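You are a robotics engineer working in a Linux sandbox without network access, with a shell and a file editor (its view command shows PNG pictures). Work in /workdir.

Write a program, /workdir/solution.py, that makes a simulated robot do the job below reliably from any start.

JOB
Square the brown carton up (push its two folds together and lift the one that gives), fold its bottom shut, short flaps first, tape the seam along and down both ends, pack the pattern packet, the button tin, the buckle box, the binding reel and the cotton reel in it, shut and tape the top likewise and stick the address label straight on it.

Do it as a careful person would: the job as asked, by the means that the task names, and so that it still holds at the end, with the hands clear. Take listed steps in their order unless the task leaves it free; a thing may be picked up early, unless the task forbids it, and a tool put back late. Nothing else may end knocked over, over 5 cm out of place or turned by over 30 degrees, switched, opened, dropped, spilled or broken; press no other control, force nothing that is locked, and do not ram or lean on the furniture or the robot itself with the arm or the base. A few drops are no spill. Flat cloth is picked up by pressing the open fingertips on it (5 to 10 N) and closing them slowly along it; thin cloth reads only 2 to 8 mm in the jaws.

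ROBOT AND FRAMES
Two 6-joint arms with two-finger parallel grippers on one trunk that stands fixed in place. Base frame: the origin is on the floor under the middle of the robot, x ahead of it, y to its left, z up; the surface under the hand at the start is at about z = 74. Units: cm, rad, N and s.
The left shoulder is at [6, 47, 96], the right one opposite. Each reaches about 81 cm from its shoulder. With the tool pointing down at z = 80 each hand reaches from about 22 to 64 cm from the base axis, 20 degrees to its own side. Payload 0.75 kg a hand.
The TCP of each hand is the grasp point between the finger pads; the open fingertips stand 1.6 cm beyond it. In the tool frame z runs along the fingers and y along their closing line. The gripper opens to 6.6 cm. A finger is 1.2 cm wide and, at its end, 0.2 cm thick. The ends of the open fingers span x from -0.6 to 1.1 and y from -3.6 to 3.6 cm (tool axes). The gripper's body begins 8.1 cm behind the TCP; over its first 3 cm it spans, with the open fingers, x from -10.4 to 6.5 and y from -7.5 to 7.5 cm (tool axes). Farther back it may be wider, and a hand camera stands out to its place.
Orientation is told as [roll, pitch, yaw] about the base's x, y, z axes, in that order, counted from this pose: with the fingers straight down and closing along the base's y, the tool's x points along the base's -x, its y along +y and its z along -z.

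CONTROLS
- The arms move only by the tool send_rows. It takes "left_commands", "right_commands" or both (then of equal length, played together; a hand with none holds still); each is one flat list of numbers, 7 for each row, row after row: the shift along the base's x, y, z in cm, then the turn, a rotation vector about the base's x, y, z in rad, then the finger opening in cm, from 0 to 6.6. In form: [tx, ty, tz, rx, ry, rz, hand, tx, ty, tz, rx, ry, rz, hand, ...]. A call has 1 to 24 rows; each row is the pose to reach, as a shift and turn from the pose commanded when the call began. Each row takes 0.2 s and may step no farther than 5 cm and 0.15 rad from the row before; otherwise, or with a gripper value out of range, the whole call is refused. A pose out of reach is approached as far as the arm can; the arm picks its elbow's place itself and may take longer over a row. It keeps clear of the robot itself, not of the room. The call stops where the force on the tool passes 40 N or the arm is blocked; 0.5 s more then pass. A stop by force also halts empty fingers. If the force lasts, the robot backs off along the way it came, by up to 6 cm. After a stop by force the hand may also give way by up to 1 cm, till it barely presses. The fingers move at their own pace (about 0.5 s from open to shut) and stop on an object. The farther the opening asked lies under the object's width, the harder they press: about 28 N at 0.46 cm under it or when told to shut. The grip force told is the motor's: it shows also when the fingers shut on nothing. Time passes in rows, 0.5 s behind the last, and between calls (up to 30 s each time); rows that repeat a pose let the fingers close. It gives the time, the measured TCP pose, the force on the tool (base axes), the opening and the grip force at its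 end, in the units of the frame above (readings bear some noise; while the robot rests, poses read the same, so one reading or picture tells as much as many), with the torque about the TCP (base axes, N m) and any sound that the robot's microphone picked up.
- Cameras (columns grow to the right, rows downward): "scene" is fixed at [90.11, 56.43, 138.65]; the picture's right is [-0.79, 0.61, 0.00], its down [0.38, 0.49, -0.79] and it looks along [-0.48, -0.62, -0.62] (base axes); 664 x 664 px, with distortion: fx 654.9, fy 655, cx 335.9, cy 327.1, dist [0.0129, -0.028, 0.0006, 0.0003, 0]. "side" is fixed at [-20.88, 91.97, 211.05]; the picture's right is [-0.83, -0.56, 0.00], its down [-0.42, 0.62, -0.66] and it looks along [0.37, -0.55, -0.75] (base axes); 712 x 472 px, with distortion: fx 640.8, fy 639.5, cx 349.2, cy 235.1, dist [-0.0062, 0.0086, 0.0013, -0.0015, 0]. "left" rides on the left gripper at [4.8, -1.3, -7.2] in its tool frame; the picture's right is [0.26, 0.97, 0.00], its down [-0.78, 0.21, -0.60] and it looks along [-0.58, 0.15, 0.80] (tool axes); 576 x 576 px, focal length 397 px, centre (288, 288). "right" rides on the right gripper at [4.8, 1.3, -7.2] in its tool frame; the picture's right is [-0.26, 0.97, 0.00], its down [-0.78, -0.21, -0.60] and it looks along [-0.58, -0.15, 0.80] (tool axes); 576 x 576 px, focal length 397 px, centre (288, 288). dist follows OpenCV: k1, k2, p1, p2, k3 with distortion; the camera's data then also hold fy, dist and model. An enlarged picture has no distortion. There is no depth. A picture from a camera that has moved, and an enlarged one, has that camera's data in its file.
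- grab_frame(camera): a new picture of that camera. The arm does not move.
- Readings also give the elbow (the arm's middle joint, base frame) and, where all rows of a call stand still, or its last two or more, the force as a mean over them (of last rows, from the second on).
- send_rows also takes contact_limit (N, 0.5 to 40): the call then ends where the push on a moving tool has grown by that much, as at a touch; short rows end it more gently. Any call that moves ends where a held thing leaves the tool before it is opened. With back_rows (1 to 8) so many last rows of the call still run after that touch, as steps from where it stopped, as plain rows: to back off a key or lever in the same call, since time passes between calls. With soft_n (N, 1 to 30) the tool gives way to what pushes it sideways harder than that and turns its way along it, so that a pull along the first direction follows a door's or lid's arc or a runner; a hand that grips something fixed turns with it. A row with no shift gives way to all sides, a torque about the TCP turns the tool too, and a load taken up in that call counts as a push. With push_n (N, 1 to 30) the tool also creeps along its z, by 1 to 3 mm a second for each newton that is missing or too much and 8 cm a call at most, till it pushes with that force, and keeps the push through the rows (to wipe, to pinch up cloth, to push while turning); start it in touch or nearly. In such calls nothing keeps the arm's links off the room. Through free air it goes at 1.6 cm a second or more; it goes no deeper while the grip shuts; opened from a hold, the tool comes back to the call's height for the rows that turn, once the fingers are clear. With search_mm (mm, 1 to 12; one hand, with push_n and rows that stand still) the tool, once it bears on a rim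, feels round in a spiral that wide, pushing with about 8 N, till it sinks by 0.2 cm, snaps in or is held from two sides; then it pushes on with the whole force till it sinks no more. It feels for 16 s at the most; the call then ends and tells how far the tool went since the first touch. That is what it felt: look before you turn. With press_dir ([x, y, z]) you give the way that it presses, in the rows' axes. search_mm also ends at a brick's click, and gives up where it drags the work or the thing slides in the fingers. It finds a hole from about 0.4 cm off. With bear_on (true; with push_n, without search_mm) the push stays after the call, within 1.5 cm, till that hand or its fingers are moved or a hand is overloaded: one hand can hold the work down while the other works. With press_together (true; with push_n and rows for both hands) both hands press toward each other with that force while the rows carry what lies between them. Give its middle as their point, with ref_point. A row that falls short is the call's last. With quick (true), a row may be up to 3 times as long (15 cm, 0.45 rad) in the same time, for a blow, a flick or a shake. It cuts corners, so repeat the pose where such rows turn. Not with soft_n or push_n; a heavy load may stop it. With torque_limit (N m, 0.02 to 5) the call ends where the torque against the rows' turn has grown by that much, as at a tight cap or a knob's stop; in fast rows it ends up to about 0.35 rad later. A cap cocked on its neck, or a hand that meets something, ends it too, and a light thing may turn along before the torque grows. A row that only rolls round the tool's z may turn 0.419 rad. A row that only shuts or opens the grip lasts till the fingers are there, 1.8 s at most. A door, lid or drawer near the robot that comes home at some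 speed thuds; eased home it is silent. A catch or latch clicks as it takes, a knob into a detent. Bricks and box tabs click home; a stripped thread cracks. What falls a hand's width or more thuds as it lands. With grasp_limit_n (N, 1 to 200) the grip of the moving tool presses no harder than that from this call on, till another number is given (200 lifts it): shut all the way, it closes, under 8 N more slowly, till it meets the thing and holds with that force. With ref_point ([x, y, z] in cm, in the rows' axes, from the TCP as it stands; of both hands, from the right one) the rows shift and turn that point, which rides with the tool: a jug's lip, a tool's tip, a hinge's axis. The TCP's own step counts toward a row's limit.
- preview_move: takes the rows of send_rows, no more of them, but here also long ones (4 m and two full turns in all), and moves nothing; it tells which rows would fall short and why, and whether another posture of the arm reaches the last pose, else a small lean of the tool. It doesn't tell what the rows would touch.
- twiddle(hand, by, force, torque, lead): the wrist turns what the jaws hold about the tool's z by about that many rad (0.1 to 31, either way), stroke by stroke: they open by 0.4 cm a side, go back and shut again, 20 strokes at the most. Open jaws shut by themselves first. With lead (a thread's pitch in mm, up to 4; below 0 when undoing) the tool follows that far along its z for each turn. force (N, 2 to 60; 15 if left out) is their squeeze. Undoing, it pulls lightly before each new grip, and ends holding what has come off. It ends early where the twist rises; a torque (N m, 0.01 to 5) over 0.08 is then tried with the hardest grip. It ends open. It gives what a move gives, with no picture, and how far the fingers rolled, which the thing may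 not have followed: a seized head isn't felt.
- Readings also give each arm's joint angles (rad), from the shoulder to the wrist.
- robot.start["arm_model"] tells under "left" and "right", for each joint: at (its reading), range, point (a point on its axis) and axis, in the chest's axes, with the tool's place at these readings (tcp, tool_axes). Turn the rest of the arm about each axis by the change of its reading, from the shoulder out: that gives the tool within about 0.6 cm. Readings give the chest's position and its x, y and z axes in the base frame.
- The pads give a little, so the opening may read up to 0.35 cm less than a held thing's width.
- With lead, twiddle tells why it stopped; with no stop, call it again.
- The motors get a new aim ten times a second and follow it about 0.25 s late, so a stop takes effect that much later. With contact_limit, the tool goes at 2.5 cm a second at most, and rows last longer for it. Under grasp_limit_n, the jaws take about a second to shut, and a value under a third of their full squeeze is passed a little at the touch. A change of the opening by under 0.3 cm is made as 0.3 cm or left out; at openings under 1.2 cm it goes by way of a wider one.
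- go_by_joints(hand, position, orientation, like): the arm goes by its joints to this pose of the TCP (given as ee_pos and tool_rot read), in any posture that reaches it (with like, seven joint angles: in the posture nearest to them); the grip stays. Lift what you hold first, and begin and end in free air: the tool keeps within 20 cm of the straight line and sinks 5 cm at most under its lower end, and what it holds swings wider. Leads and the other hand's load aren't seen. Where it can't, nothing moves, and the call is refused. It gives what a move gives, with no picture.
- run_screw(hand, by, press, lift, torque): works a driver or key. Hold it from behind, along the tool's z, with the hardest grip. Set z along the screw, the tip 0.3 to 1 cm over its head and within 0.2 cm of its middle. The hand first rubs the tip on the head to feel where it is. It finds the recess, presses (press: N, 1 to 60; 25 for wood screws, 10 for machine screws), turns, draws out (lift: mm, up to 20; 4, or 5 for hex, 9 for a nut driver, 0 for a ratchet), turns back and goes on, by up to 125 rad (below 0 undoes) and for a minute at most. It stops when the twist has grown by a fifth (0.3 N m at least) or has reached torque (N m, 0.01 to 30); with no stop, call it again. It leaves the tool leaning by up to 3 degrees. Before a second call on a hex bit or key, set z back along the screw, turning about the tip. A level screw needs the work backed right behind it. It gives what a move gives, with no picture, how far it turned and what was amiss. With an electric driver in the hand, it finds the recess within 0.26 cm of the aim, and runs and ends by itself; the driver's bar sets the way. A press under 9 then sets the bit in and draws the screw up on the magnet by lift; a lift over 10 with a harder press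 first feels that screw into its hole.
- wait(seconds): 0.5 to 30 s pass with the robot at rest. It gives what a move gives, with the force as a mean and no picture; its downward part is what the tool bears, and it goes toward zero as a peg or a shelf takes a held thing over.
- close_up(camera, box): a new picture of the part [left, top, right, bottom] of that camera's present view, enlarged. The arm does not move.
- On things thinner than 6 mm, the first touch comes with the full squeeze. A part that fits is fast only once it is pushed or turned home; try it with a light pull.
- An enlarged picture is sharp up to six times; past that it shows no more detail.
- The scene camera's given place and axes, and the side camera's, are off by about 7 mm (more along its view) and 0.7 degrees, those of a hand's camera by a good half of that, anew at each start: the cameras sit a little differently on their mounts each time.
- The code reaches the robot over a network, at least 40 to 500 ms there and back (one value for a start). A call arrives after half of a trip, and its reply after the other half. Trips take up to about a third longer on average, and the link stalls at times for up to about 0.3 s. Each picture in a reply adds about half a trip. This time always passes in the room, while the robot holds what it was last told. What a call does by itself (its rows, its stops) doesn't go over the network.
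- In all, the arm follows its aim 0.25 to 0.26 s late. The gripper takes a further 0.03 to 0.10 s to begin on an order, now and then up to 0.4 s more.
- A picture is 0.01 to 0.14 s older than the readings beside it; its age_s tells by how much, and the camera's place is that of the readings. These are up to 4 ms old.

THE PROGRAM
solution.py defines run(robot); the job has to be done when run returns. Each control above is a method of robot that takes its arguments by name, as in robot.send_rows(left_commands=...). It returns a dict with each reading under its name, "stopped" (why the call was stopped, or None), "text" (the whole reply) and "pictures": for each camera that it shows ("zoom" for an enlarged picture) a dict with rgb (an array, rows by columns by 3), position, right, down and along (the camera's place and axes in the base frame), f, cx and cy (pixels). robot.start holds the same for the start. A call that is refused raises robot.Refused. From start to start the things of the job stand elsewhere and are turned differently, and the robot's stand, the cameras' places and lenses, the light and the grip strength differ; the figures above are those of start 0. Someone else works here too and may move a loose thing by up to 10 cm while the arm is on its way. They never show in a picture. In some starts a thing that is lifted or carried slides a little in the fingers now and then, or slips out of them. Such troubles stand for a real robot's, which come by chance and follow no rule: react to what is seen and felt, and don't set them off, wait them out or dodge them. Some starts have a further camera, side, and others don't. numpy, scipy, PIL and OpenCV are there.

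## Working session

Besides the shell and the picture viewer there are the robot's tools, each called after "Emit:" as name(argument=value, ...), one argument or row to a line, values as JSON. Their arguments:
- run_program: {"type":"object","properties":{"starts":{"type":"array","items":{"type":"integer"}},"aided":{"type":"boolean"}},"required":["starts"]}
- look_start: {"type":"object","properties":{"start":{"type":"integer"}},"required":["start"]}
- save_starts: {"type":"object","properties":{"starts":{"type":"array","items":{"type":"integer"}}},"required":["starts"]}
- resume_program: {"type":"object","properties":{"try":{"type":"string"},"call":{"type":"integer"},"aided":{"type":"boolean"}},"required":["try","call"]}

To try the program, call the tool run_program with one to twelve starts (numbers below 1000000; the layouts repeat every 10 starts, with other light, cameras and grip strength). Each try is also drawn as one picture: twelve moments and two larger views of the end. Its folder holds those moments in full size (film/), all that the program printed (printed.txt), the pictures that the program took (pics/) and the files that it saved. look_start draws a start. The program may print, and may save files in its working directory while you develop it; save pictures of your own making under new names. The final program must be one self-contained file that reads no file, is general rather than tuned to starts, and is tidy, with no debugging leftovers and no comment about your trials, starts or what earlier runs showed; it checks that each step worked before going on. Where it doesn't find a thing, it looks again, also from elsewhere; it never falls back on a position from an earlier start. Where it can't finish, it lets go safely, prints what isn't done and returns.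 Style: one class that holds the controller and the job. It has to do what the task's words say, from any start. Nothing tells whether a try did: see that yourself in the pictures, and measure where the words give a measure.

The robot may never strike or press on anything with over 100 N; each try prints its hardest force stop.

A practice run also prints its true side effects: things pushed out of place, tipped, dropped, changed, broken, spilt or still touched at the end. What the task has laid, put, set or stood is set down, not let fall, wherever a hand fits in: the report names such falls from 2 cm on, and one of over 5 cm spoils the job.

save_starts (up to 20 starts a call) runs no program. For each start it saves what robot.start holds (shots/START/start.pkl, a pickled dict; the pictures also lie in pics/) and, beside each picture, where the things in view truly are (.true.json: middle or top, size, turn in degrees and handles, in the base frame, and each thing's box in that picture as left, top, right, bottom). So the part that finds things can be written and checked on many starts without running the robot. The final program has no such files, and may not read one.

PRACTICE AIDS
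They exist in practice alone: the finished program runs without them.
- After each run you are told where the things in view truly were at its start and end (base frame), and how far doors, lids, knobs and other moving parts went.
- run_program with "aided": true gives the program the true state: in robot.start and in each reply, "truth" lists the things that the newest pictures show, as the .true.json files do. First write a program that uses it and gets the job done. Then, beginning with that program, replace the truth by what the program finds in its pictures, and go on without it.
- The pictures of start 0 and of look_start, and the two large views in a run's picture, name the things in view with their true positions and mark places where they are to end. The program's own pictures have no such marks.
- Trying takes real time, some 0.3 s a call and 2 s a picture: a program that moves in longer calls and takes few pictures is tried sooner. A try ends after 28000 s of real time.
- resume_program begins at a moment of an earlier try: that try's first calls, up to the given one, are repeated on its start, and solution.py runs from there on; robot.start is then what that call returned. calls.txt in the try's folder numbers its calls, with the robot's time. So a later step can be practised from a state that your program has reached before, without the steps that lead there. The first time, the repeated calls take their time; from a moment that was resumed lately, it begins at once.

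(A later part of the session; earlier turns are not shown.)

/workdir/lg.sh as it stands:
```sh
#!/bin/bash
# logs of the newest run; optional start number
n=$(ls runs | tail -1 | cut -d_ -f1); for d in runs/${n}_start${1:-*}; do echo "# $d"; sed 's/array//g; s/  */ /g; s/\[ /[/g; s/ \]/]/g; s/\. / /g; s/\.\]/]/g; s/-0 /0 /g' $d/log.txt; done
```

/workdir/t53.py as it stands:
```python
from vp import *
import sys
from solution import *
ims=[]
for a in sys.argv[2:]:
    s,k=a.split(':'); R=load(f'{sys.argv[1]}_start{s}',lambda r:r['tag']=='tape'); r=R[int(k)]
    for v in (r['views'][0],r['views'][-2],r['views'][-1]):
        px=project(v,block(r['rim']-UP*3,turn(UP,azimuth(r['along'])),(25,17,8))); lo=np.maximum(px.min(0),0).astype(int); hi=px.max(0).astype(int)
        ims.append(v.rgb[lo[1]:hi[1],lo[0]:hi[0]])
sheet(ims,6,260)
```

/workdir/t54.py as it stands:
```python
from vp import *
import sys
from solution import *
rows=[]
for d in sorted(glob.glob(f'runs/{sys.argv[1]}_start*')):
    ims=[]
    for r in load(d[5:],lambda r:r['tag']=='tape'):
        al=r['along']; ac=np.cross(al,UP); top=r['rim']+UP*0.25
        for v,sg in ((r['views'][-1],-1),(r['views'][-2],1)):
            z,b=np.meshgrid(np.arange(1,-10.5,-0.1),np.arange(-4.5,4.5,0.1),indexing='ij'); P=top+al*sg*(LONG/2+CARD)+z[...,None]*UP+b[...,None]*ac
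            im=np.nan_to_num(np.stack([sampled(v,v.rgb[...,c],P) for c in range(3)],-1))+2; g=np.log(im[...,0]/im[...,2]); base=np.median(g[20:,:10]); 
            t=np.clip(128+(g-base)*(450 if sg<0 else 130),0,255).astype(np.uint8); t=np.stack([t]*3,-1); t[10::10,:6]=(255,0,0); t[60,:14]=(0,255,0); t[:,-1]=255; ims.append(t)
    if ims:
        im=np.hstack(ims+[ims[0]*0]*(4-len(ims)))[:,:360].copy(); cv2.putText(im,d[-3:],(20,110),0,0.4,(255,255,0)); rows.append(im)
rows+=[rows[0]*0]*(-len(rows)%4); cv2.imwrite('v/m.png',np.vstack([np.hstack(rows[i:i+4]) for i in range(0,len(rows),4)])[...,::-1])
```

```bash
cd /workdir; export PYTHONPATH=/workdir:$PYTHONPATH; ./lg.sh 140 | sed -n '/tape the bottom/,$p' | cut -c1-220 | head -120
```

```text
== #144 tape the bottom t290 real622
#148 fit [46.2 -40 7.3 77.7] v3 0.05 L74 gun err[-0.9 0.1 -0.1] tilt 0/0 yaw 6.0
#153 fit [46.2 -40 7.7 77.7] v3 0.06 L65 gun err[-0.9 0.1 -0.1] tilt 0/0 yaw 6.0
#155 gun gap 2.18 q [0.2 0.4 2.6 -3 0.6 -0]
#159 fit [46.7 0.1 -0.1] v3 0.14 L27 gun err[-0.9 -0.2 0.7] tilt 16/9 yaw 2.0
#164 fit [46.1 -0.5 -0.1] v3 0.12 L26 gun err[-0.6 -0.4 1.2] tilt 88/96 yaw 116.0
#168 left seam -0.05 1.72 strip 2.40 0.48
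#169 roller [-13.6 0.1 -5.4] miss [0 0 0] F [14 4 -2] 
#170 roller [-11.5 0.4 -5] miss [1.2 -0.2 -0] F [16 0 -3] 
#171 roller [-10.7 0.1 -5] miss [1.9 -0.3 -0] F [16 1 -1] 
#172 roller [-10.6 -0.2 -5.1] miss [1.9 -0.2 -0] F [18 0 -2] 
#173 roller [-10.6 -0.4 -4.1] miss [1.9 0 -0] F [-2 -5 -8] 
#174 roller [-12.7 -0.1 -5.7] miss [1.9 0.1 -0] F [1 1 1] rip
#175 roller [-10.5 0.1 -5.1] miss [2 0 -0] F [19 0 -3] 
#176 roller [-10.3 -0.2 -4.3] miss [2.3 0.1 -0] F [9 -4 -10] 
#177 roller [-12.5 -0.1 -5.8] miss [2.3 0.2 -0] F [2 1 0] 
#178 roller [-10.2 0.3 -5.2] miss [2.3 0.1 -0] F [20 -1 -3] 
#179 roller [-9.6 -0.1 -4.3] miss [3 0.1 -0] F [10 -4 -10] 
#180 roller [-9.5 -0.1 -1.1] miss [3 0.2 -0] F [6 -3 -9] rip
#181 roller [-9.9 0.2 2.8] miss [3 0.1 -0] F [0 -1 -9] 
#182 left seam 2.45 2.00 strip 2.05 0.99
#183 roller [-9.3 0.4 2.6] miss [0.9 -0.1 -0] F [9 4 6] rip
#184 roller [-9.9 0.8 2.5] miss [0.9 -0.5 1.4] F [3 2 16] 
#185 roller [-7.4 -0.1 2.4] miss [0.9 -0.4 1.3] F [6 2 10] rip
#186 roller [-3.3 0 2.4] miss [0.9 -0.4 1.3] F [6 2 11] rip
#187 left seam 2.10 3.40 strip 2.95 0.47
#191 roller [-2.6 0 2.3] miss [0.9 -0.4 1.1] F [5 3 10] 
#192 roller [3.5 -0.5 1.9] miss [0.9 -0.2 0.7] F [1 -3 3] rip, rip
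#193 roller [9.5 -0.4 0.8] miss [0.9 0 -0.5] F [2 -8 1] rip
#194 roller [15.2 -0.5 -1.7] miss [0.9 0.3 -1.9] F [2 -9 -5] rip
#195 roller [13.8 0.3 -1.4] miss [0.4 0.2 1.3] F [0 0 -1] 
#196 roller [12.4 0.1 -0.9] miss [-0.2 0.1 1.8] F [-7 13 -4] 
#197 roller [11.9 0.1 -0.4] miss [-0.7 0 2.2] F [-7 13 -5] 
#198 roller [11.8 0 -1.2] miss [-0.7 0 2.2] F [-8 14 -3] 
#199 roller [11.8 0 -3.3] miss [-0.7 0 2.2] F [-6 4 0] 
#200 roller [13.8 -0.2 -0] miss [-0.7 0.1 2.2] F [0 1 -10] 
#201 roller [11.5 0.1 0.2] miss [-1 0.1 2.5] F [-8 14 -5] 
#202 roller [11.3 0.1 -1.1] miss [-1.3 0 2.7] F [-8 5 0] 
#203 roller [11.3 -0.1 -2.7] miss [-1.2 0.1 2.6] F [-7 4 0] 
#204 roller [13.2 0 0.4] miss [-1.2 0.1 2.6] F [0 0 -9] 
#205 roller [11 0.1 0.6] miss [-1.6 0 2.9] F [-11 14 -4] 
#206 roller [10.7 0.1 -0.1] miss [-1.8 0 3.1] F [-9 6 1] 
#207 roller [10.6 0.1 -2.2] miss [-1.9 -0.1 3.2] F [-10 5 0] snap, rip
#208 roller [17.4 -0.1 -0.9] miss [-1.9 0 3.2] F [-1 1 -9] 
 !! #209 roll:1300 heard:snap
#209 roller [8.3 0.1 10.9] miss [0 0 0] F [-1 2 -8] snap
 MOVED #210 brown carton [36 -13.3 86.6] [35.9 -12.2 86.6] near19
#217 fit [53.7 -1.9 -0] v3 0.20 L24 gun err[-0.8 0.2 0.3] tilt 8/3 yaw -1.0
#221 gun down le[-0.2 -0.1 0]F[4 0 2] re[0 -0.1 -0.2]F[0 1 5] th=87 B[f90 b90 r90] C[39.7 -5.5 86.6] y153
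#227 fit [39 -5.7 151.9 92.3 90 90.2 90 90] v2 0.03 L76 
#227 tape heard False
#234 fit [46.1 -40.4 3.4 77.7] v3 0.05 L71 gun err[-0.9 0.1 -0.1] tilt 0/0 yaw 2.0
#239 fit [46.1 -40.4 3.8 77.7] v3 0.07 L63 gun err[-0.9 0 -0.1] tilt 0/0 yaw 2.0
#241 gun gap 2.18 q [0.2 0.4 2.6 -3 0.6 -0]
#245 fit [49.3 -0.2 0.2] v3 0.14 L26 gun err[-0.7 -0.2 0.5] tilt 14/8 yaw 2.0
#250 fit [48.5 -0.2 0.1] v3 0.14 L24 gun err[-0.4 -0.3 1] tilt 88/95 yaw 123.0
#254 left seam 1.95 0.05 strip 1.80 0.42
#255 roller [-13.5 -0.1 -5.3] miss [0 0.1 0] F [17 6 0] 
#256 roller [-10.9 0.3 -5] miss [1.4 -0.1 -0] F [20 3 -1] 
#257 roller [-10.8 -0.1 -5] miss [1.7 -0.1 -0] F [21 0 -2] 
#258 roller [-10.8 -0.4 -3.9] miss [1.7 0.1 -0] F [7 -4 -10] 
#259 roller [-10.8 -0.2 -1.5] miss [1.6 0.2 -0] F [-8 -10 -10] 
#260 roller [-10.6 0.2 2.7] miss [1.6 0.1 -0] F [1 -1 -9] 
#261 left seam 1.75 0.06 strip 1.50 0.46
#262 roller [-9.6 0.2 1.9] miss [0.5 0.1 -0] F [12 7 2] 
#263 roller [-10.1 0.4 1.7] miss [0.5 -0.1 0.6] F [5 3 17] 
#264 roller [-7.7 0 1.8] miss [0.5 -0.1 0.6] F [7 2 13] 
#265 roller [-3.9 0 1.7] miss [0.5 -0.1 0.6] F [7 2 12] 
#266 left seam 1.70 0.08 strip 1.55 0.73
#271 roller [-3.2 0 1.7] miss [0.5 -0.1 0.6] F [5 2 13] 
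#272 roller [3.2 -0.4 0.8] miss [0.5 0.1 -0.5] F [2 0 8] 
#273 roller [8.9 -0.1 -0.1] miss [0.5 0.1 -1.4] F [2 -8 4] 
#274 roller [15 -0.7 -2.8] miss [0.5 0.5 -2.8] F [3 -10 -4] 
#275 roller [13.7 0.4 -2.1] miss [0.2 0.3 0.6] F [0 0 -2] 
#276 roller [11.5 0.2 -1.1] miss [-1.2 0.2 1.7] F [-6 15 -4] 
#277 roller [10.9 0.2 -0.2] miss [-1.7 0.1 2.1] F [-8 15 -5] 
#278 roller [10.8 0.1 -1.2] miss [-1.6 0.1 2.1] F [-9 14 -2] 
#279 roller [10.8 0.1 -3.4] miss [-1.7 0.1 2.1] F [-8 3 0] 
#280 roller [18 0 -1.9] miss [-1.7 0.1 2.1] F [0 3 -9] 
#281 roller [8.4 -0.1 11.1] miss [0 0 0] F [-1 2 -9] 
 MOVED #282 brown carton [36.1 -13.3 86.6] [36.2 -12.3 86.6] near20
#289 fit [53.8 -0.7 -0.1] v3 0.21 L18 gun err[-0.7 0.2 0.5] tilt 8/6 yaw -1.0
#292 gun down le[-0.1 -0.6 0]F[4 0 2] re[0.4 -0.1 0.3]F[-8 -3 19] th=87 B[f90 b90 r90] C[39.9 -5.6 86.6] y154
#298 fit [39.3 -5.8 152.7 92.3 90 90.1 90 90] v2 0.03 L77 
#298 tape heard True
#306 tape [([2.1, 2.2]), ([9.2, 9.3, 10 , 9.5, 9.8, 9.9, 9.5, 9.5, 9 , 7.5, 9 , 9.2, 8.8, 9.7, 8.5, 9 , 9.2], dtype=float32), ([0 , 8.9])]
#313 fit [46.3 -40.4 3.7 77.7] v3 0.05 L74 gun err[-0.9 0 -0.1] tilt 0/0 yaw 2.0
#318 fit [46.3 -40.4 3.9 77.7] v3 0.06 L60 gun err[-0.9 0 -0.1] tilt 0/0 yaw 2.0
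#320 gun gap 2.16 q [0.2 0.4 2.6 -3 0.6 -0]
#324 fit [47.3 -0.1 -0.1] v3 0.16 L23 gun err[-0.8 -0.2 0.6] tilt 16/9 yaw 3.0
#329 fit [46.7 0 -0.3] v3 0.13 L23 gun err[-0.5 -0.4 1.1] tilt 88/95 yaw 123.0
#333 left seam 2.05 0.05 strip 1.95 0.46
#334 roller [-13.3 0 -6.1] miss [0 0 0] F [17 6 0] 
#335 roller [-11.1 0.6 -5.8] miss [1.4 -0.3 -0] F [21 2 -2] 
#336 roller [-10.9 0.1 -5.7] miss [1.7 -0.3 -0] F [22 2 -1] 
#337 roller [-10.7 -0.4 -5] miss [1.8 -0.1 -0] F [9 -4 -10] 
#338 roller [-10.8 -0.3 -2.2] miss [1.7 0 -0] F [-7 -10 -10] 
#339 roller [-11.5 -0.1 2] miss [1.7 0.1 -0] F [3 0 -6] 
#340 left seam 1.85 0.10 strip 1.70 0.55
#341 roller [-9.6 0.5 2] miss [0.5 -0.1 -0] F [11 5 6] 
#342 roller [-10.2 0.7 1.8] miss [0.5 -0.5 0.8] F [5 2 18] 
#343 roller [-7.7 0 1.8] miss [0.5 -0.5 0.6] F [6 2 16] 
#344 roller [-3.9 0 1.8] miss [0.5 -0.5 0.6] F [6 2 16] 
#345 left seam 1.85 0.09 strip 1.80 0.79
#350 roller [-3.2 0 1.7] miss [0.5 -0.5 0.6] F [4 2 16] 
#351 roller [2.6 -0.3 0.7] miss [0.5 -0.4 -0.7] F [2 -2 10] 
#352 roller [8.7 -0.1 -0.5] miss [0.5 -0.3 -1.9] F [2 -7 7] 
#353 roller [15.4 -0.5 -3] miss [0.5 -0.1 -3.3] F [-1 -3 -6] 
#354 roller [13.7 -0.2 -2.9] miss [0.3 0 0.6] F [-1 2 -1] 
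#355 roller [11.6 -0.1 -2.1] miss [-1.1 0 1.7] F [-6 14 -5] 
#356 roller [10.9 0.1 -1.1] miss [-1.7 0 2.1] F [-6 16 -4] 
#357 roller [10.5 0.1 -0.7] miss [-2 -0.1 2.4] F [-8 15 -4] 
#358 roller [10.5 0.1 -1.7] miss [-2 -0.1 2.4] F [-8 6 0] 
#359 roller [10.4 0 -3.8] miss [-2.1 -0.1 2.5] F [-6 5 0] 
#360 roller [17.4 0 -2.2] miss [-2.1 -0.1 2.5] F [-1 1 -8] 
#361 roller [8.3 -0.1 10.1] miss [0 0 0] F [0 2 -8] 
 MOVED #362 brown carton [36.2 -13.3 86.6] [36.6 -12.1 86.6] near20
#369 fit [47.8 -0.5 -0] v3 0.17 L25 gun err[-0.8 0 0.3] tilt 14/10 yaw -1.0
#373 gun down le[-0.4 -0.1 -0]F[3 -1 1] re[0.1 -0.1 -0.1]F[-4 0 10] th=87 B[f90 b90 r90] C[40.3 -5.3 86.6] y154
#379 fit [39.7 -5.6 153.2 91.6 90 90.1 90 90] v2 0.02 L77 
```

```bash
cd /workdir; export PYTHONPATH=/workdir:$PYTHONPATH; python3 t54.py 068; cp v/m.png v/m1.png; python3 t53.py 068 140:0 140:1; cp v/m.png v/m2.png
```

```text
(no output)
```

View /workdir/v/m1.png

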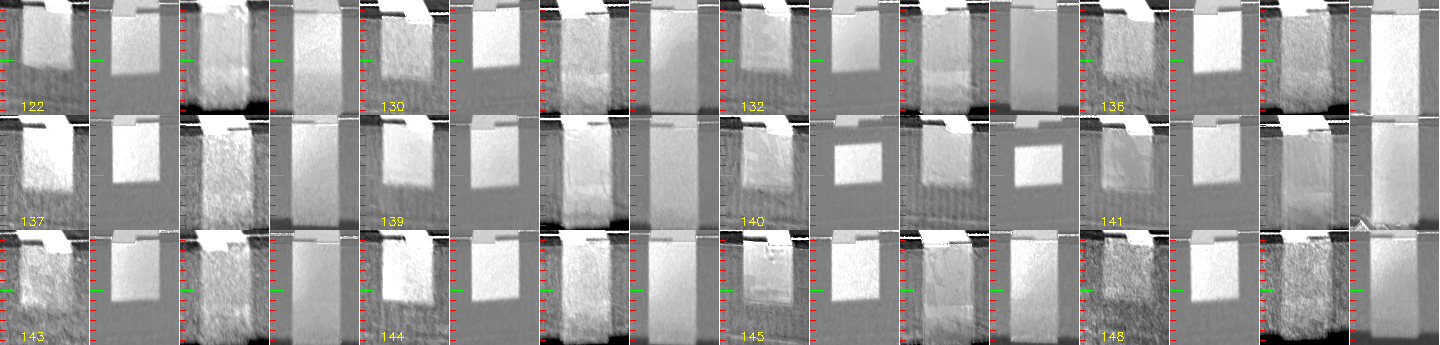

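View /workdir/v/m2.png

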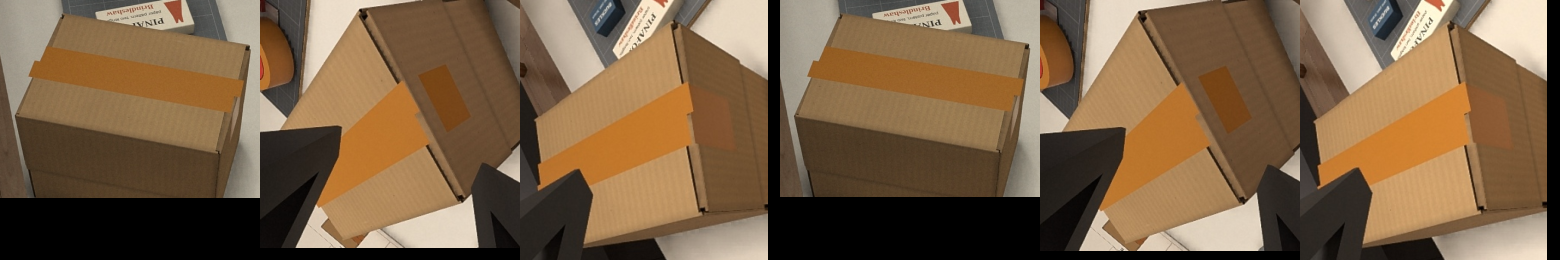

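```bash
cd /workdir; export PYTHONPATH=/workdir:$PYTHONPATH; for s in 130 122 144 148; do echo "--- $s"; ./lg.sh $s | sed -n '/tape the bottom/,/turn/p' | grep roller | tail -14 | cut -c1-120; done; cat src/90_dev.py
```

```text
--- 130
#188 roller [-9.8 0.3 1.8] miss [0.4 0 0.7] F [4 2 11] rip
#189 roller [-7.5 0.1 1.8] miss [0.4 -0.1 0.7] F [7 4 10] rip
#190 roller [-3.7 0.1 1.8] miss [0.4 -0.1 0.7] F [6 3 9] rip
#195 roller [-2.6 -0.1 1.8] miss [0.4 -0.1 0.7] F [5 2 9] 
#196 roller [3 -0.2 1.6] miss [0.4 0 0.4] F [-1 -6 2] rip, rip
#197 roller [9.2 -0.4 0.7] miss [0.4 0.2 -0.6] F [1 -11 -1] rip, rip
#198 roller [14.6 -0.5 -1.3] miss [0.4 0.5 -2] F [2 -14 -7] rip
#199 roller [13.7 0.4 -1.6] miss [0.2 0.3 0.7] F [0 2 0] 
#200 roller [12.1 0.3 -1] miss [-0.5 0.1 1.2] F [-6 18 -3] 
#201 roller [11.6 0.1 -0.6] miss [-1 0.1 1.6] F [-6 17 -3] 
#202 roller [11.4 0.1 -1.8] miss [-1.1 0.1 1.7] F [-7 17 -3] rip
#203 roller [11.4 0.1 -3.6] miss [-1.1 0 1.7] F [-4 3 0] rip
#204 roller [18.3 -0.2 -2.1] miss [-1.1 0.1 1.7] F [0 1 -8] 
#205 roller [8.5 0 11.8] miss [0 0 0] F [-1 -3 -9] snap
--- 122
#187 roller [-3.9 0.2 0.8] miss [0.3 -0.7 -0.4] F [6 3 11] rip
#193 roller [-3.3 0 0.8] miss [0.3 -0.7 -0.3] F [6 4 11] 
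#194 roller [2.1 -0.4 0.6] miss [0.3 -0.5 -0.6] F [0 -7 5] rip, rip
#195 roller [8.6 -0.3 -0.2] miss [0.3 -0.3 -1.5] F [1 -8 3] rip, rip
#196 roller [14.5 -0.6 -2.8] miss [0.3 0 -2.9] F [3 -13 -6] rip
#197 roller [13.3 0.2 -3] miss [0.2 -0.1 -0.4] F [0 2 -1] 
#198 roller [11 0.2 -2.3] miss [-1.2 -0.2 0.8] F [-6 15 -4] 
#199 roller [10.4 0.2 -1.2] miss [-2.3 -0.3 1.6] F [-6 13 -6] rip
#200 roller [9.6 0.1 -0.5] miss [-3 -0.4 2.2] F [-6 15 -5] rip
#201 roller [9.4 0.1 -0] miss [-3.1 -0.4 2.3] F [-8 16 -4] 
#202 roller [9.3 -0.1 -1.6] miss [-3.2 -0.4 2.3] F [-6 5 0] rip
#203 roller [9.3 -0.1 -3.5] miss [-3.2 -0.3 2.3] F [-7 4 1] rip
#204 roller [15.9 -0.1 -1.9] miss [-3.2 -0.3 2.3] F [-1 1 -8] 
#205 roller [7.9 0.4 11.3] miss [0 -0.2 0] F [1 6 -4] snap
--- 144
#189 roller [-7.7 0.6 0.7] miss [0.6 -0.5 -0.4] F [6 2 11] rip
#190 roller [-3.9 0.2 0.7] miss [0.6 -0.6 -0.5] F [4 4 9] rip
#196 roller [-3.1 0.2 0.6] miss [0.6 -0.7 -0.5] F [4 2 10] 
#197 roller [2.4 -0.5 0.3] miss [0.6 -0.4 -0.9] F [0 -8 3] rip
#198 roller [8.8 -0.2 -0.6] miss [0.6 -0.3 -1.9] F [2 -9 3] rip, rip, rip
#199 roller [14.2 -0.7 -3.3] miss [0.6 0 -3.3] F [4 -12 -5] rip
#200 roller [13.5 0.2 -3.2] miss [0.3 -0.1 -0.5] F [0 0 -1] 
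#201 roller [11.4 0.2 -2.6] miss [-1.1 -0.2 0.6] F [-6 15 -4] 
#202 roller [10.6 0 -1.5] miss [-2 -0.2 1.4] F [-7 15 -4] rip
#203 roller [10.3 0.2 -0.9] miss [-2.3 -0.3 1.6] F [-7 16 -5] rip
#204 roller [10.1 0.1 -2] miss [-2.4 -0.3 1.7] F [-8 9 -2] rip
#205 roller [10 -0.2 -4.1] miss [-2.5 -0.2 1.8] F [-7 5 1] rip
#206 roller [16.6 0.1 -2.3] miss [-2.5 -0.3 1.8] F [-1 0 -9] 
#207 roller [8.1 0.3 10.9] miss [0 -0.1 0] F [0 1 -8] snap
--- 148
#185 roller [-7.5 0 1.2] miss [0.5 0 0] F [7 4 10] rip
#186 roller [-3.4 0.2 1.1] miss [0.5 -0.1 -0] F [6 4 8] rip
#192 roller [-3 0.1 1.1] miss [0.5 -0.2 -0] F [5 4 9] 
#193 roller [3 -0.2 1] miss [0.5 -0.1 -0.2] F [0 -4 3] rip, rip
#194 roller [9 -0.3 0.4] miss [0.5 0.1 -0.9] F [3 -10 1] rip, rip
#195 roller [14.9 -0.6 -1.8] miss [0.5 0.4 -2.3] F [3 -13 -7] rip
#196 roller [13.3 0.1 -2.5] miss [0.3 0.3 -0] F [-1 2 0] 
#197 roller [11.6 0.3 -1.8] miss [-1.1 0.2 1] F [-6 15 -4] 
#198 roller [10.7 0.2 -0.8] miss [-2 0.1 1.7] F [-7 13 -5] rip
#199 roller [10.5 0.1 -0.2] miss [-2.1 0.1 1.8] F [-7 18 -5] rip
#200 roller [10.4 -0.1 -1.3] miss [-2.1 0.1 1.9] F [-5 5 0] rip
#201 roller [10.4 0 -3.4] miss [-2.1 0.1 1.9] F [-6 3 -1] rip
#202 roller [17.2 0.2 -1.7] miss [-2.1 0 1.9] F [0 2 -8] 
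#203 roller [8.2 -0.1 11.5] miss [0 0 0] F [0 3 -7] snap


# ======== development aids
import pickle, glob, copy, os, time, traceback
DRY=False; SHOTS=True
np.set_printoptions(precision=1,suppress=True,linewidth=250)
_log=open('log.txt','w'); DEV=SimpleNamespace(s=None,n=0,truth={},fits=0,t0=time.time(),pics={},last={})
def log(*a):
    _log.write(' '.join(f'{x:.2f}' if isinstance(x,float) else str(x) for x in a)+'\n'); _log.flush()
class Spy:
    def __init__(s,robot): s.robot=robot; s.start=robot.start; s.Refused=robot.Refused; DEV.truth={t['name']:t for t in robot.start.get('truth',[])}
    def __getattr__(s,name):
        def call(**k):
            DEV.n+=1; r=getattr(s.robot,name)(**k)
            if name not in('grab_frame','close_up'): DEV.truth={}
            DEV.truth.update({t['name']:t for t in r.get('truth',[])})
            for t in r.get('truth',[]):
                if 'centre' in t and DEV.s and (t['name']=='brown carton' or not t['name'].startswith('brown')):
                    c=vec(*t['centre']); was,n=DEV.last.get(t['name'],(c,0)); DEV.last[t['name']]=(c,DEV.n)
                    near=min(np.linalg.norm(vec(*r.get(h+'_ee_pos',DEV.s.reply[h+'_ee_pos']))-c) for h in HANDS)
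                    if np.linalg.norm(c-was)>1 and DEV.n-n<=1 and near>(19 if 'carton' in t['name'] else 11 if 'gun' in t['name'] else 5.5) or np.linalg.norm(c-was)>0.7 and any(w in t['name'] for w in('board','feeder','card','leaf')): log(f"  MOVED #{DEV.n}",t['name'],was,c,f'near{near:.0f}')
            odd=[k[:60]+':'+str(v)[:50] for k,v in r.items() if ('reach' in k or 'heard' in k or 'clear' in k or 'short' in k) and v and 'chest' not in k and 'rip' not in str(v)]
            if r.get('stopped') or odd: log(f'  !! #{DEV.n}',where(),(r['stopped'] or '')[:90],*odd)
            return r
        return call
def where():
    import sys; f=sys._getframe(2)
    while f.f_code.co_name in('call','send','drive','follow','move','swing','settle','grip','both','land','bear','rewind','park'): f=f.f_back
    return f'{f.f_code.co_name}:{f.f_lineno}'
def _short(n): return n.replace('brown carton','').replace(' flap','').replace('bottom','B').replace('top','T').replace(' ','')
def angles():
    T={_short(n):t for n,t in DEV.truth.items() if n.startswith('brown')}; out=''
    for n in ('rightwall','leftwall','backwall'):
        if n in T: out+=f"th={T[n]['now'] if n!='backwall' else 180-T[n]['now']:.0f}"; break
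    for e in 'BT':
        L=[f"{n[0]}{T[n+e]['now']:.0f}" for n in ('front','back','left','right') if n+e in T and abs(T[n+e]['now'])>=1.5]
        if L: out+=' '+e+'['+' '.join(L)+']'
    b=box_truth()
    if b: out+=f' C{b[0]} y{azimuth(b[1])%180:.0f}'+(f' TILT{np.degrees(np.arccos(abs(b[2][2]))):.0f}' if 0.05<abs(b[2][2])<0.9986 else '')
    return out
def shot(s,P,half=24,cam='scene'):
    lens=s.lens[cam]; r=min(half*lens.f/np.linalg.norm(P-lens.origin),min(lens.size)/2-1); m=np.clip(project(lens,P),r,vec(*lens.size)-r)
    s.robot.close_up(camera=cam,box=[int(b) for b in (*(m-r),*(m+r))])
def note(s,tag,P=None,half=24,hands=HANDS):
    if DRY: return
    if P is None: return log(f'#{DEV.n}',tag)
    if SHOTS: shot(s,vec(P[0],P[1],max(P[2],82)),half)
    o=f"#{DEV.n} {tag}"
    for h in hands: o+=f" {h[0]}e{s.pose(h)[0]-s.aim[h][0]}F{np.round(s.reply[h+'_wrist_force']).astype(int)}"
    log(o,angles())
Packer.note=note
def rolled(s,top,way,miss,off):
    if DRY: miss[:]=0; off[:]=0; return
    if SHOTS>1: shot(s,top,22)
    r=s.roller(s.pose('right'))-top; log(f"#{DEV.n} roller",vec(r@way,r@np.cross(way,UP),r[2]),'miss',vec(miss@way,miss@np.cross(way,UP),miss[2]),'F',np.round(s.reply['right_wrist_force']).astype(int),str(s.reply.get('heard',''))[:60])
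Packer.rolled=rolled
def box_truth():
    """centre, a (toward the carton's left wall), t (toward its top), theta"""
    for n in ('left','right','back'):
        w=DEV.truth.get('brown carton %s wall'%n)
        if not w: continue
        c=vec(*w['centre']); k=unit(vec(*w['axis'])); d=unit(vec(*w['pivot'])-c); th=w['now']
        if n=='left': t=-k; d=turn(t,-1.3)@d; a=turn(t,th-180)@d; return c-a*11.18,a,t,th
        if n=='right': t=-k; d=turn(t,-1.3)@-d; a=turn(t,th-180)@d; return c+a*11.18,a,t,th
        t=-k; th=180-th; a=turn(t,-0.9)@-d; return c-turn(t,180-th)@a*7.68,a,t,th
_seen=Packer.seen
def seen(s,camera,picture):
    v=_seen(s,camera,picture); v.camera=camera; v.rgb=picture['rgb']; v.call=DEV.n
    if 'dist' in picture:
        K=[np.array([[v.f,0,v.centre[0]],[0,fy,v.centre[1]],[0,0,1]]) for fy in (picture['fy'],v.f)]; v.rgb=cv2.undistort(v.rgb,K[0],vec(*picture['dist']),None,K[1])
    return v
Packer.seen=seen
def overlay(views,solids,masks=None):
    ims=[]
    for v in views:
        im=v.rgb.copy()
        for so in solids: cv2.polylines(im,[cv2.convexHull((np.clip(project(v,so),-1e4,1e4)*8-4).round().astype(np.int32))],True,(255,0,255),1,cv2.LINE_AA,3)
        ims.append(cv2.resize(im,None,fx=480/len(im),fy=480/len(im),interpolation=cv2.INTER_AREA))
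    cv2.imwrite(f'fit_{DEV.n:04d}.jpg',np.hstack(ims)[...,::-1])
def keep(tag,views,**more):
    with open('views.pkl','ab') as f: pickle.dump(dict(n=DEV.n,tag=tag,truth=DEV.truth,views=[{k:(cv2.imencode('.jpg',x,[1,96])[1] if k=='rgb' else x) for k,x in vars(v).items() if k not in('light','red','yellow','samples')}|{'hidden':np.packbits(np.isnan(v.light))} for v in views],white=dict(DEV.s.white),**more),f)
def kept(s,tag,views,text=''):
    if not DRY: keep(tag,views,rim=s.rim,along=s.along,pose={h:s.pose(h) for h in HANDS}); log(f'#{DEV.n}',tag,text)
Packer.kept=kept
_match=match
def match(views,masks,shape,guesses,spread,margin):
    x,against,length=_match(views,masks,shape,guesses,spread,margin); err=''
    overlay(views,shape(*x)); keep(shape.__name__,views,x=x,guesses=guesses,spread=spread,margin=margin,rim=DEV.s.rim)
    b=box_truth()
    if masks is card_masks and b:
        c,a,t,th=b; c0=np.mean(shape(*x)[::3],axis=(0,1)); th=180-th if t[2]<-0.7 else th
        err=f'err{vec(*(c0-c),(x[2]-azimuth(a)+90)%180-90,(x[3] if len(x)>3 else 2)-th)} '+angles()
    if masks is not card_masks:
        c=np.mean(shape(*x)[0],axis=0); t=min((t for t in DEV.truth.values() if 'centre' in t and not t['name'].startswith('brown') and ('gun' in t['name'])==(masks is gun_masks)),key=lambda t:np.linalg.norm(c-t['centre']),default=None)
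        if t and masks is gun_masks:
            c,G=(vec(*x[:2],x[3]),turn(UP,x[2])) if len(x)==4 else DEV.s.held_gun(DEV.s.pose('right'),x); err=f"gun err{(c-t['centre'])@G} tilt {np.degrees(np.arccos(G[2,2])):.0f}/{t['tilt']} yaw {t['yaw']}"
        elif t: err=f"{t['name']} err{c-t['centre']} yaw {t['yaw']}"
    log(f'#{DEV.n} fit',x,f'v{len(views)} {against:.2f} L{length:.0f}',err); return x,against,length
def save(s,name):
    pickle.dump({k:v for k,v in s.__dict__.items() if k not in('robot','reply')},open(f'state_{DEV.n:04d}.pkl','wb')); log(f'== #{DEV.n} {name} t{s.reply["time"]:.0f} real{time.time()-DEV.t0:.0f}')
def fresh(robot):
    DEV.s=Packer(Spy(robot)); return DEV.s
def resumed(robot,run,call):
    s=DEV.s=Packer.__new__(Packer); s.__dict__.update(pickle.load(open(f'/workdir/runs/{run}/state_{call:04d}.pkl','rb'))); s.robot=Spy(robot); s.reply=robot.start; DEV.n=call
    if DRY: robot.take(s); s.reply=robot.r
    return s
def play(s,first=0,last=None):
    for name,step in s.steps()[first:last]:
        if not DRY: save(s,name)
        try: step()
        except Exception as why: log('TROUBLE',name,repr(why)[:200],[f'{f.name}:{f.lineno}' for f in traceback.extract_tb(why.__traceback__)][1:]); return False
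    if not DRY: save(s,'end')
    return True
```

```bash
cd /workdir; cat src/00_head.py src/09_class.py src/10_motion.py
```

```text
"""Square a flat carton, tape its bottom, pack it, tape its top and label it, with two arms."""
import re
from collections import namedtuple
from contextlib import suppress
from types import SimpleNamespace

import cv2
import numpy as np
from scipy.ndimage import map_coordinates
from scipy.optimize import least_squares
from scipy.spatial.transform import Rotation

HANDS = ("left", "right")
UP = np.array([0.0, 0.0, 1.0])
TABLE, CLUTTER = 74.0, 8.5

# Arm: shoulder places, link lengths (cm), joint ranges (rad) and joint stiffness (N m / rad).
SHOULDER = {"left": np.array([6.0, 47.0, 96.0]), "right": np.array([6.0, -47.0, 96.0])}
MIRROR = {"left": -1.0, "right": 1.0}
UPPER_ARM, FOREARM, HAND, ELBOW_OFFSET = 30.594, 30.0, 19.97, np.arctan2(6, 30)
JOINT_RANGE = np.array([[-3.054, 3.054], [-1.815, 1.2217], [0.035, 3.1067],
                        [-3.054, 3.054], [-1.8326, 2.199], [-3.054, 3.054]])
STIFFNESS = np.array([76.0, 150.0, 230.0, 65.0, 100.0, 15.0])
# Droop of each joint (mrad) for a cm of lever of elbow, wrist, hand and hand camera, and its friction (mrad, share of droop).
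WEIGHT = np.array([[0, 0, 0, 0], [0.172, 0.349, 0.37, -0.09], [0, 0.283, 0, 0],
                   [0, 0, 0.97, -0.04], [0, 0, 0.72, -0.19], [0, 0, 0, 0.48]])
FRICTION = np.array([[4.8, 2.1, 2.0, 3.2, 2.6, 6.3], [0, 0.53, 0.88, 0.07, 0.11, 0]])
TIP, MIDDLE, EDGE, OPEN, SPREAD = 1.6, 0.39, 0.49, 6.6, 5.0
# A finger's faces near its end: where they lie in the tool's x and, from the opening, in its y, and how they slope.
FINGER_X, FINGER_Y = [(-0.1, -0.4), (0.88, 0.19)], [(0, 0.12), (0.15, 0.47)]
# How far the six joints (degrees), a hand camera's place (cm) and its axes (degrees) may be from what is read.
ARM_SPREAD = [1.3, 0.7, 0.7, 3, 1.5, 3, 0.35, 0.35, 0.35, 0.4, 0.4, 0.4]

# Points that outline a hand, in tool axes from the TCP.
OUTLINE = np.array([(x, side * y, z) for side in (-1, 1) for x, y, z in [
    (0, 3.6, 1.6), (0, 0.5, 1.6), (1.8, 4.5, -3), (-1.8, 4.5, -3), (2.8, 7.5, -8.1), (-2.8, 7.5, -8.1), (2.8, 7.5, -12),
    (-2.8, 7.5, -12), (6.5, 2.3, -6.5), (6.5, 2.3, -9), (-7, 2.2, -9), (-10.4, 2.2, -10), (-10.4, 2.2, -14),
    (3.5, 3.5, -16), (-3.5, 3.5, -16), (3.5, 3.5, -23), (-3.5, 3.5, -23)]])

# Carton, between its creases.
LONG, WIDE, HIGH, FLAP, CARD, SLOT = 22.0, 15.0, 10.1, 7.5, 0.35, 0.7
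# How far the long flaps stay bent outward while the carton is packed.
SPLAY = 18

# Tape gun, in its own axes: x from handle to roller, z along the roller.
ROLLER, ROLLER_RADIUS, HANDLE = np.array([14.25, -5.0, 0.0]), 1.15, np.array([-5.2, -1.7, 0.0])
ROLL, ROLL_RADIUS = np.array([3.7, 0.6, 0.0]), 5.35
GUN_OUTLINE = np.array([(x, y, z) for z in (-2.9, 2.9) for x, y in [(15.4, -6.2), (15.4, -2.5), (8, 5), (3.7, 6.3), (-2, 3), (-15.3, -1.7)]])

# The goods: their size, the colours looked for from afar and from close by, the width of a round one's coloured part, where they
# are gripped (from their middle), their place in the carton (along it and above its floor) and the lean of the hand there.
Good = namedtuple("Good", "size colours mark grip place level lean")
GOODS = {"pattern packet": Good((13.0, 5.6, 2.0), ("pale", "pale"), None, -1.2, 2.2, 0.0, 6),
         "button tin": Good((5.4, 5.4, 2.4), ("yellow", "yellow"), 4.3, 0.0, -1.3, 2.0, 10),
         "buckle box": Good((5.6, 4.0, 2.2), ("blue", "blue"), None, 0.0, 4.9, 2.0, -5),
         "binding reel": Good((5.2, 5.2, 2.2), ("green", "green"), 4.1, 0.0, -0.7, 4.4, 10),
         "cotton reel": Good((3.6, 3.6, 5.0), ("white", "pale"), 3.45, 0.0, -7.2, 0.0, 30)}
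BOARD = TABLE + 0.9
LABEL, FEEDER = (11.4, 7.6, 0.02), TABLE + 8.4


def vec(*values):
    return np.array(values, float)


def unit(v):
    return np.asarray(v, float) / np.linalg.norm(v)


def sind(a):
    return np.sin(np.radians(a))


def cosd(a):
    return np.cos(np.radians(a))


def heading(a):
    """The level unit vector at an azimuth in degrees."""
    return vec(cosd(a), sind(a), 0)


def azimuth(v):
    return np.degrees(np.arctan2(v[1], v[0]))


def rotation(rotvec):
    return Rotation.from_rotvec(rotvec).as_matrix()


def turn(axis, degrees):
    return rotation(unit(axis) * np.radians(degrees))


def rotvec(R):
    return Rotation.from_matrix(R).as_rotvec()


def tool_axes(z, y):
    """Tool axes with the fingers along z and their closing line as near to y as it gets."""
    z = unit(z)
    y = unit(y - z * (y @ z))
    return np.column_stack([np.cross(y, z), y, z])


def about_y(a):
    c, s = np.cos(a), np.sin(a)
    return np.array([[c, 0, s], [0, 1, 0], [-s, 0, c]])


def about_z(a):
    c, s = np.cos(a), np.sin(a)
    return np.array([[c, -s, 0], [s, c, 0], [0, 0, 1]])


def forward(hand, q):
    """The TCP's place and axes at the six joint angles q."""
    m = MIRROR[hand]
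    waist = about_z(m * q[0])
    fore = waist @ about_y(q[1] + q[2])
    R = fore @ about_z(m * q[3]) @ about_y(q[4]) @ about_z(m * q[5])
    upper = waist @ about_y(q[1] + ELBOW_OFFSET)
    return SHOULDER[hand] + upper[:, 2] * UPPER_ARM + fore[:, 2] * FOREARM + R[:, 2] * HAND, R


def stretch(hand, p, R):
    """How far the wrist is from the shoulder with the tool at this pose."""
    return np.linalg.norm(p - R[:, 2] * HAND - SHOULDER[hand])


def postures(hand, p, R):
    """The two sets of joint angles that reach a pose, or come nearest to it."""
    m = MIRROR[hand]
    w = p - R[:, 2] * HAND - SHOULDER[hand]
    waist = np.arctan2(w[1], w[0])
    bend = np.arccos(np.clip((w @ w - UPPER_ARM ** 2 - FOREARM ** 2) / (2 * UPPER_ARM * FOREARM), -1, 0.95))
    lift = np.arctan2(np.hypot(w[0], w[1]), w[2]) - np.arctan2(FOREARM * np.sin(bend), UPPER_ARM + FOREARM * np.cos(bend))
    M = (about_z(waist) @ about_y(lift + bend)).T @ R
    roll, pitch, spin = np.arctan2(M[1, 2], M[0, 2]), np.arccos(np.clip(M[2, 2], -1, 1)), np.arctan2(M[2, 1], -M[2, 0])
    arm = [m * waist, lift - ELBOW_OFFSET, bend + ELBOW_OFFSET]
    return (vec(*arm, m * roll, pitch, m * spin),
            vec(*arm, m * (roll - np.copysign(np.pi, roll)), -pitch, m * (spin - np.copysign(np.pi, spin))))


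def room(q):
    """The least distance of a joint from the end of its range."""
    return min((q - JOINT_RANGE[:, 0]).min(), (JOINT_RANGE[:, 1] - q).min())


def nearest_posture(hand, p, R, near):
    return min(postures(hand, p, R), key=lambda q: np.abs(q - near).sum())


def yielding(hand, q):
    """The joints' droop under the arm's own weight, and their give for a force and a torque (N, N cm) at the TCP, in rad."""
    def marks(q):
        p, R = forward(hand, q)
        spin = R @ axes.T
        return vec(*p, spin[2, 1], spin[0, 2], spin[1, 0],
                   UPPER_ARM * np.cos(q[1] + ELBOW_OFFSET), p[2] - R[2, 2] * HAND, R[2, 2] * 10, R[2, 0] * 10)

    axes = forward(hand, q)[1]
    slopes = (np.array([marks(q + 1e-5 * e) for e in np.eye(6)]) - marks(q)) / 1e-5
    return -(slopes[:, 6:] * WEIGHT).sum(axis=1) / 1000, slopes[:, :6] / STIFFNESS[:, None] / 100


def wrench(force, lever=np.zeros(3)):
    """A force that acts at `lever` from the TCP, with its torque."""
    return vec(*force, *np.cross(lever, force))


def at_tip(point, R, edge=0.0, side=0.0):
    """The TCP pose that puts the fingertips' middle at a point, or a spot beside it along the tool's x and y."""
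    return point - R @ vec(MIDDLE + edge, side, TIP), R


class Trouble(Exception):
    """A step did not work and could not be mended."""


class Packer:
    """The controller and the job."""

    def __init__(self, robot):
        self.robot = robot
        self.reply = robot.start
        self.sent, self.aim, self.planned, self.push, self.load = {}, {}, {}, {}, {}
        self.slip, self.offset = ({h: np.zeros(6) for h in HANDS} for _ in range(2))
        for h in HANDS:
            self.adopt(h, anew=True)
        self.gap, self.lost = {h: OPEN for h in HANDS}, set()
        self.blocks = {"stand": (vec(0, 0, 0), heading(0), 18, 70, 84), "far side": (vec(82, 0, 0), heading(0), 18, 35, 101)}
        self.white, self.mount, self.lens = {}, {}, {}
        for camera, picture in robot.start["pictures"].items():
            view = self.seen(camera, picture)
            self.mount[camera] = np.zeros(6)
            self.lens[camera] = SimpleNamespace(origin=view.origin, axes=view.axes, f=view.f, centre=view.centre, size=view.light.shape[::-1])
        self.fixed = [camera for camera in self.lens if camera not in HANDS]
        self.free = self.rim = self.along = self.shear = self.flaps = self.grasp = self.gun = self.taped = None

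    # ---------------------------------------------------------------- moving the arms

    def joints(self, hand):
        """The true joint angles: those that are read, and their offsets."""
        return np.delete(vec(*self.reply[hand + "_joint angles"]), 2) + self.offset[hand]

    def pose(self, hand):
        return forward(hand, self.joints(hand))

    def tips(self, hand, edge=0.0, side=0.0):
        p, R = self.pose(hand)
        return p + R @ vec(MIDDLE + edge, side, TIP)

    def adopt(self, hand, anew=False):
        """Take the measured pose as the aim, so that the next move starts free of strain."""
        q = self.planned[hand] = self.joints(hand)
        self.aim[hand], self.push[hand] = forward(hand, q), np.zeros(6)
        if anew:
            self.sent[hand] = forward(hand, q - self.offset[hand] - 0.87 * yielding(hand, q)[0])

    def order(self, hand, q, force):
        """The pose to ask for so that the soft joints come to rest at q and exert the force."""
        droop, give = yielding(hand, q)
        lead = give @ force - droop
        self.slip[hand] = np.clip(self.slip[hand] + (q - self.planned[hand]) / 0.002, -1, 1)
        self.planned[hand] = q
        lead += 0.9 * self.slip[hand] * (FRICTION[0] / 1000 + FRICTION[1] * np.abs(lead))
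        return forward(hand, np.clip(q + lead - self.offset[hand], JOINT_RANGE[:, 0] + 0.01, JOINT_RANGE[:, 1] - 0.01))

    @staticmethod
    def between(starts, ends, step, angle):
        """Poses on straight lines from each hand's start to its end, as many as the longest way needs."""
        swings = {h: rotvec(ends[h][1] @ starts[h][1].T) for h in ends}
        count = int(np.ceil(max(1, *(max(np.linalg.norm(ends[h][0] - starts[h][0]) / step, np.linalg.norm(swings[h]) / angle)
                                     for h in ends))))
        return [(f, {h: (starts[h][0] + (ends[h][0] - starts[h][0]) * f, rotation(swings[h] * f) @ starts[h][1]) for h in ends})
                for f in np.arange(1, count + 1) / count]

    def send(self, rows, **options):
        """Play rows of (place, axes, opening) for each hand; False if the robot stopped on the way."""
        for first in range(0, len(rows), 24):
            part = rows[first:first + 24]
            commands = {h + "_commands": [float(x) for p, R, gap in (row[h] for row in part)
                                          for x in (*(p - self.sent[h][0]), *rotvec(R @ self.sent[h][1].T), gap)] for h in part[0]}
            self.reply = self.robot.send_rows(**commands, **options)
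            short = [int(re.search(r"\d+", why).group()) for name, why in self.reply.items() if "out of reach" in name]
            for h, (p, R, gap) in part[min(short, default=0) - 1].items():
                self.sent[h], self.gap[h] = (p, R), gap
                if short or self.reply["stopped"]:
                    self.adopt(h, anew=bool(self.reply["stopped"]))
                    self.lost.add(h)
            if short or self.reply["stopped"]:
                return False
        return True

    def drive(self, plans, step=4.0, **options):
        """Pass through waypoints of (joint angles, opening, force) in straight lines."""
        rows, last = [], dict(self.sent)
        for points in zip(*plans.values()):
            points = dict(zip(plans, points))
            goals = {h: forward(h, points[h][0]) for h in plans}
            begin = dict(self.planned)
            for f, poses in self.between(self.aim, goals, step, 0.135):
                orders = {h: self.order(h, nearest_posture(h, *poses[h], begin[h] + (q - begin[h]) * f),
                                        self.push[h] + (force - self.push[h]) * f) for h, (q, gap, force) in points.items()}
                rows += [{h: (*row[h], points[h][1]) for h in plans} for _, row in self.between(last, orders, 4.95, 0.148)]
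                last = orders
            for h in plans:
                self.aim[h], self.push[h] = goals[h], points[h][2]
        return self.send(rows, **options)

    def waypoint(self, hand, near, p=None, R=None, gap=None, force=None):
        p = self.aim[hand][0] if p is None else p
        R = self.aim[hand][1] if R is None else R
        return (nearest_posture(hand, p, R, near), self.gap[hand] if gap is None else gap,
                np.zeros(6) if force is None else np.pad(force, (0, 6 - len(force))))

    def follow(self, step=4.0, options=None, **paths):
        """Move one or both hands in straight lines through lists of (place, axes[, opening[, force]])."""
        plans = {}
        for h, path in paths.items():
            plans[h], near = [], self.planned[h]
            for goal in path:
                plans[h].append(self.waypoint(h, near, *goal))
                near = plans[h][-1][0]
        return self.drive(plans, step, **(options or {}))

    def move(self, step=4.0, options=None, **goals):
        return self.follow(step, options, **{h: [goal] for h, goal in goals.items()})

    def shifted(self, hand, by, gap=None):
        return self.aim[hand][0] + by, self.aim[hand][1], gap

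    def headroom(self, hand, p, R, margin=2.0, floor=TABLE + CLUTTER):
        """How far a hand at this pose has to rise to be clear of the table and of what stands on it."""
        points = p + np.vstack([OUTLINE, *self.load.get(hand, ())]) @ R.T
        need = floor + margin - points[:, 2].min()
        for centre, way, half_length, half_width, top in self.blocks.values():
            d = points - centre
            over = (np.abs(d @ way) < half_length + margin) & (np.abs(d @ np.cross(UP, way)) < half_width + margin)
            if over.any():
                need = max(need, top + margin - points[over, 2].min())
        return max(need, 0.0)

    def swing(self, rising=True, **goals):
        """Go to poses along straight lines of the joints, rising over what is in the way."""
        for h, goal in goals.items():
            if self.planned[h][4] < 0:
                self.rewind(h, *goal[:2])
            elif h in self.lost:
                self.rewind(h, *self.pose(h))
        plans, parts = {}, np.linspace(0, 1, 41)
        for h, (p, R, *rest) in goals.items():
            q0, q1 = self.planned[h], postures(h, p, R)[0]
            line = [q0 + (q1 - q0) * f for f in parts]
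            poses = [forward(h, q) for q in line]
            need = np.array([self.headroom(h, *pose) for pose in poses]) * rising
            rise = np.maximum((need - 25 * np.abs(parts[:, None] - parts)).max(axis=1), 0)
            path = [q0] + [nearest_posture(h, pose[0] + UP * dz, pose[1], q) for q, pose, dz in zip(line, poses, rise)] + [q1]
            poses = [forward(h, q) for q in path]
            rows = [max(np.linalg.norm(b[0] - a[0]) / 4.2, np.linalg.norm(rotvec(b[1] @ a[1].T)) / 0.128, 1e-6)
                    for a, b in zip(poses, poses[1:])]
            plans[h] = (np.array(path), np.cumsum([0] + rows), rest[0] if rest and rest[0] is not None else self.gap[h])
        count = int(np.ceil(max(rows[-1] for _, rows, _ in plans.values())))
        return self.drive({h: [(vec(*(np.interp(f * rows[-1], rows, joint) for joint in path.T)), gap, np.zeros(6))
                               for f in np.arange(1, count + 1) / count] for h, (path, rows, gap) in plans.items()}, 4.9)

    def rewind(self, hand, p, R, posture=0):
        """Go through free air to a pose, with the wrist bent down (posture 0) or up (1)."""
        q = postures(hand, p, R)[posture]
        q = q - self.offset[hand] - yielding(hand, q)[0]
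        p, R = forward(hand, q)
        angles = Rotation.from_matrix(R @ np.diag([-1.0, 1.0, -1.0])).as_euler("xyz")
        self.reply = self.robot.go_by_joints(hand=hand, position=p.tolist(), orientation=angles.tolist(), like=np.insert(q, 2, 0).tolist())
        self.adopt(hand)
        self.sent[hand] = (p, R)
        self.lost.discard(hand)

    def settle(self, *hands, within=0.25):
        """Correct what the free hands are still off their aims."""
        off = {h: self.aim[h][0] - self.pose(h)[0] for h in hands}
        late = [h for h in hands if np.linalg.norm(off[h]) > within]
        for h in late:
            self.sent[h] = (self.sent[h][0] - off[h] * np.interp(np.linalg.norm(off[h]), [0.4, 1.2], [0.7, 1]), self.sent[h][1])
        if late:
            self.drive({h: [(self.planned[h], self.gap[h], self.push[h])] for h in late})

    def grip(self, hand, gap, **options):
        return self.drive({hand: [(self.planned[hand], gap, self.push[hand])]}, **options)

    def land(self, **goals):
        """Lower the fingertips to rest lightly on the table at these poses."""
        self.move(0.8, **{h: (p - UP * 0.45, R) for h, (p, R) in goals.items()})
        for h in goals:
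            self.adopt(h)

    def bear(self, hand, force):
        """Press down on what lies under the fingertips, and go on doing so until the hand is moved."""
        self.send([{hand: (*self.sent[hand], self.gap[hand])}] * 6, push_n=force, press_dir=[0, 0, -1], bear_on=True)
```

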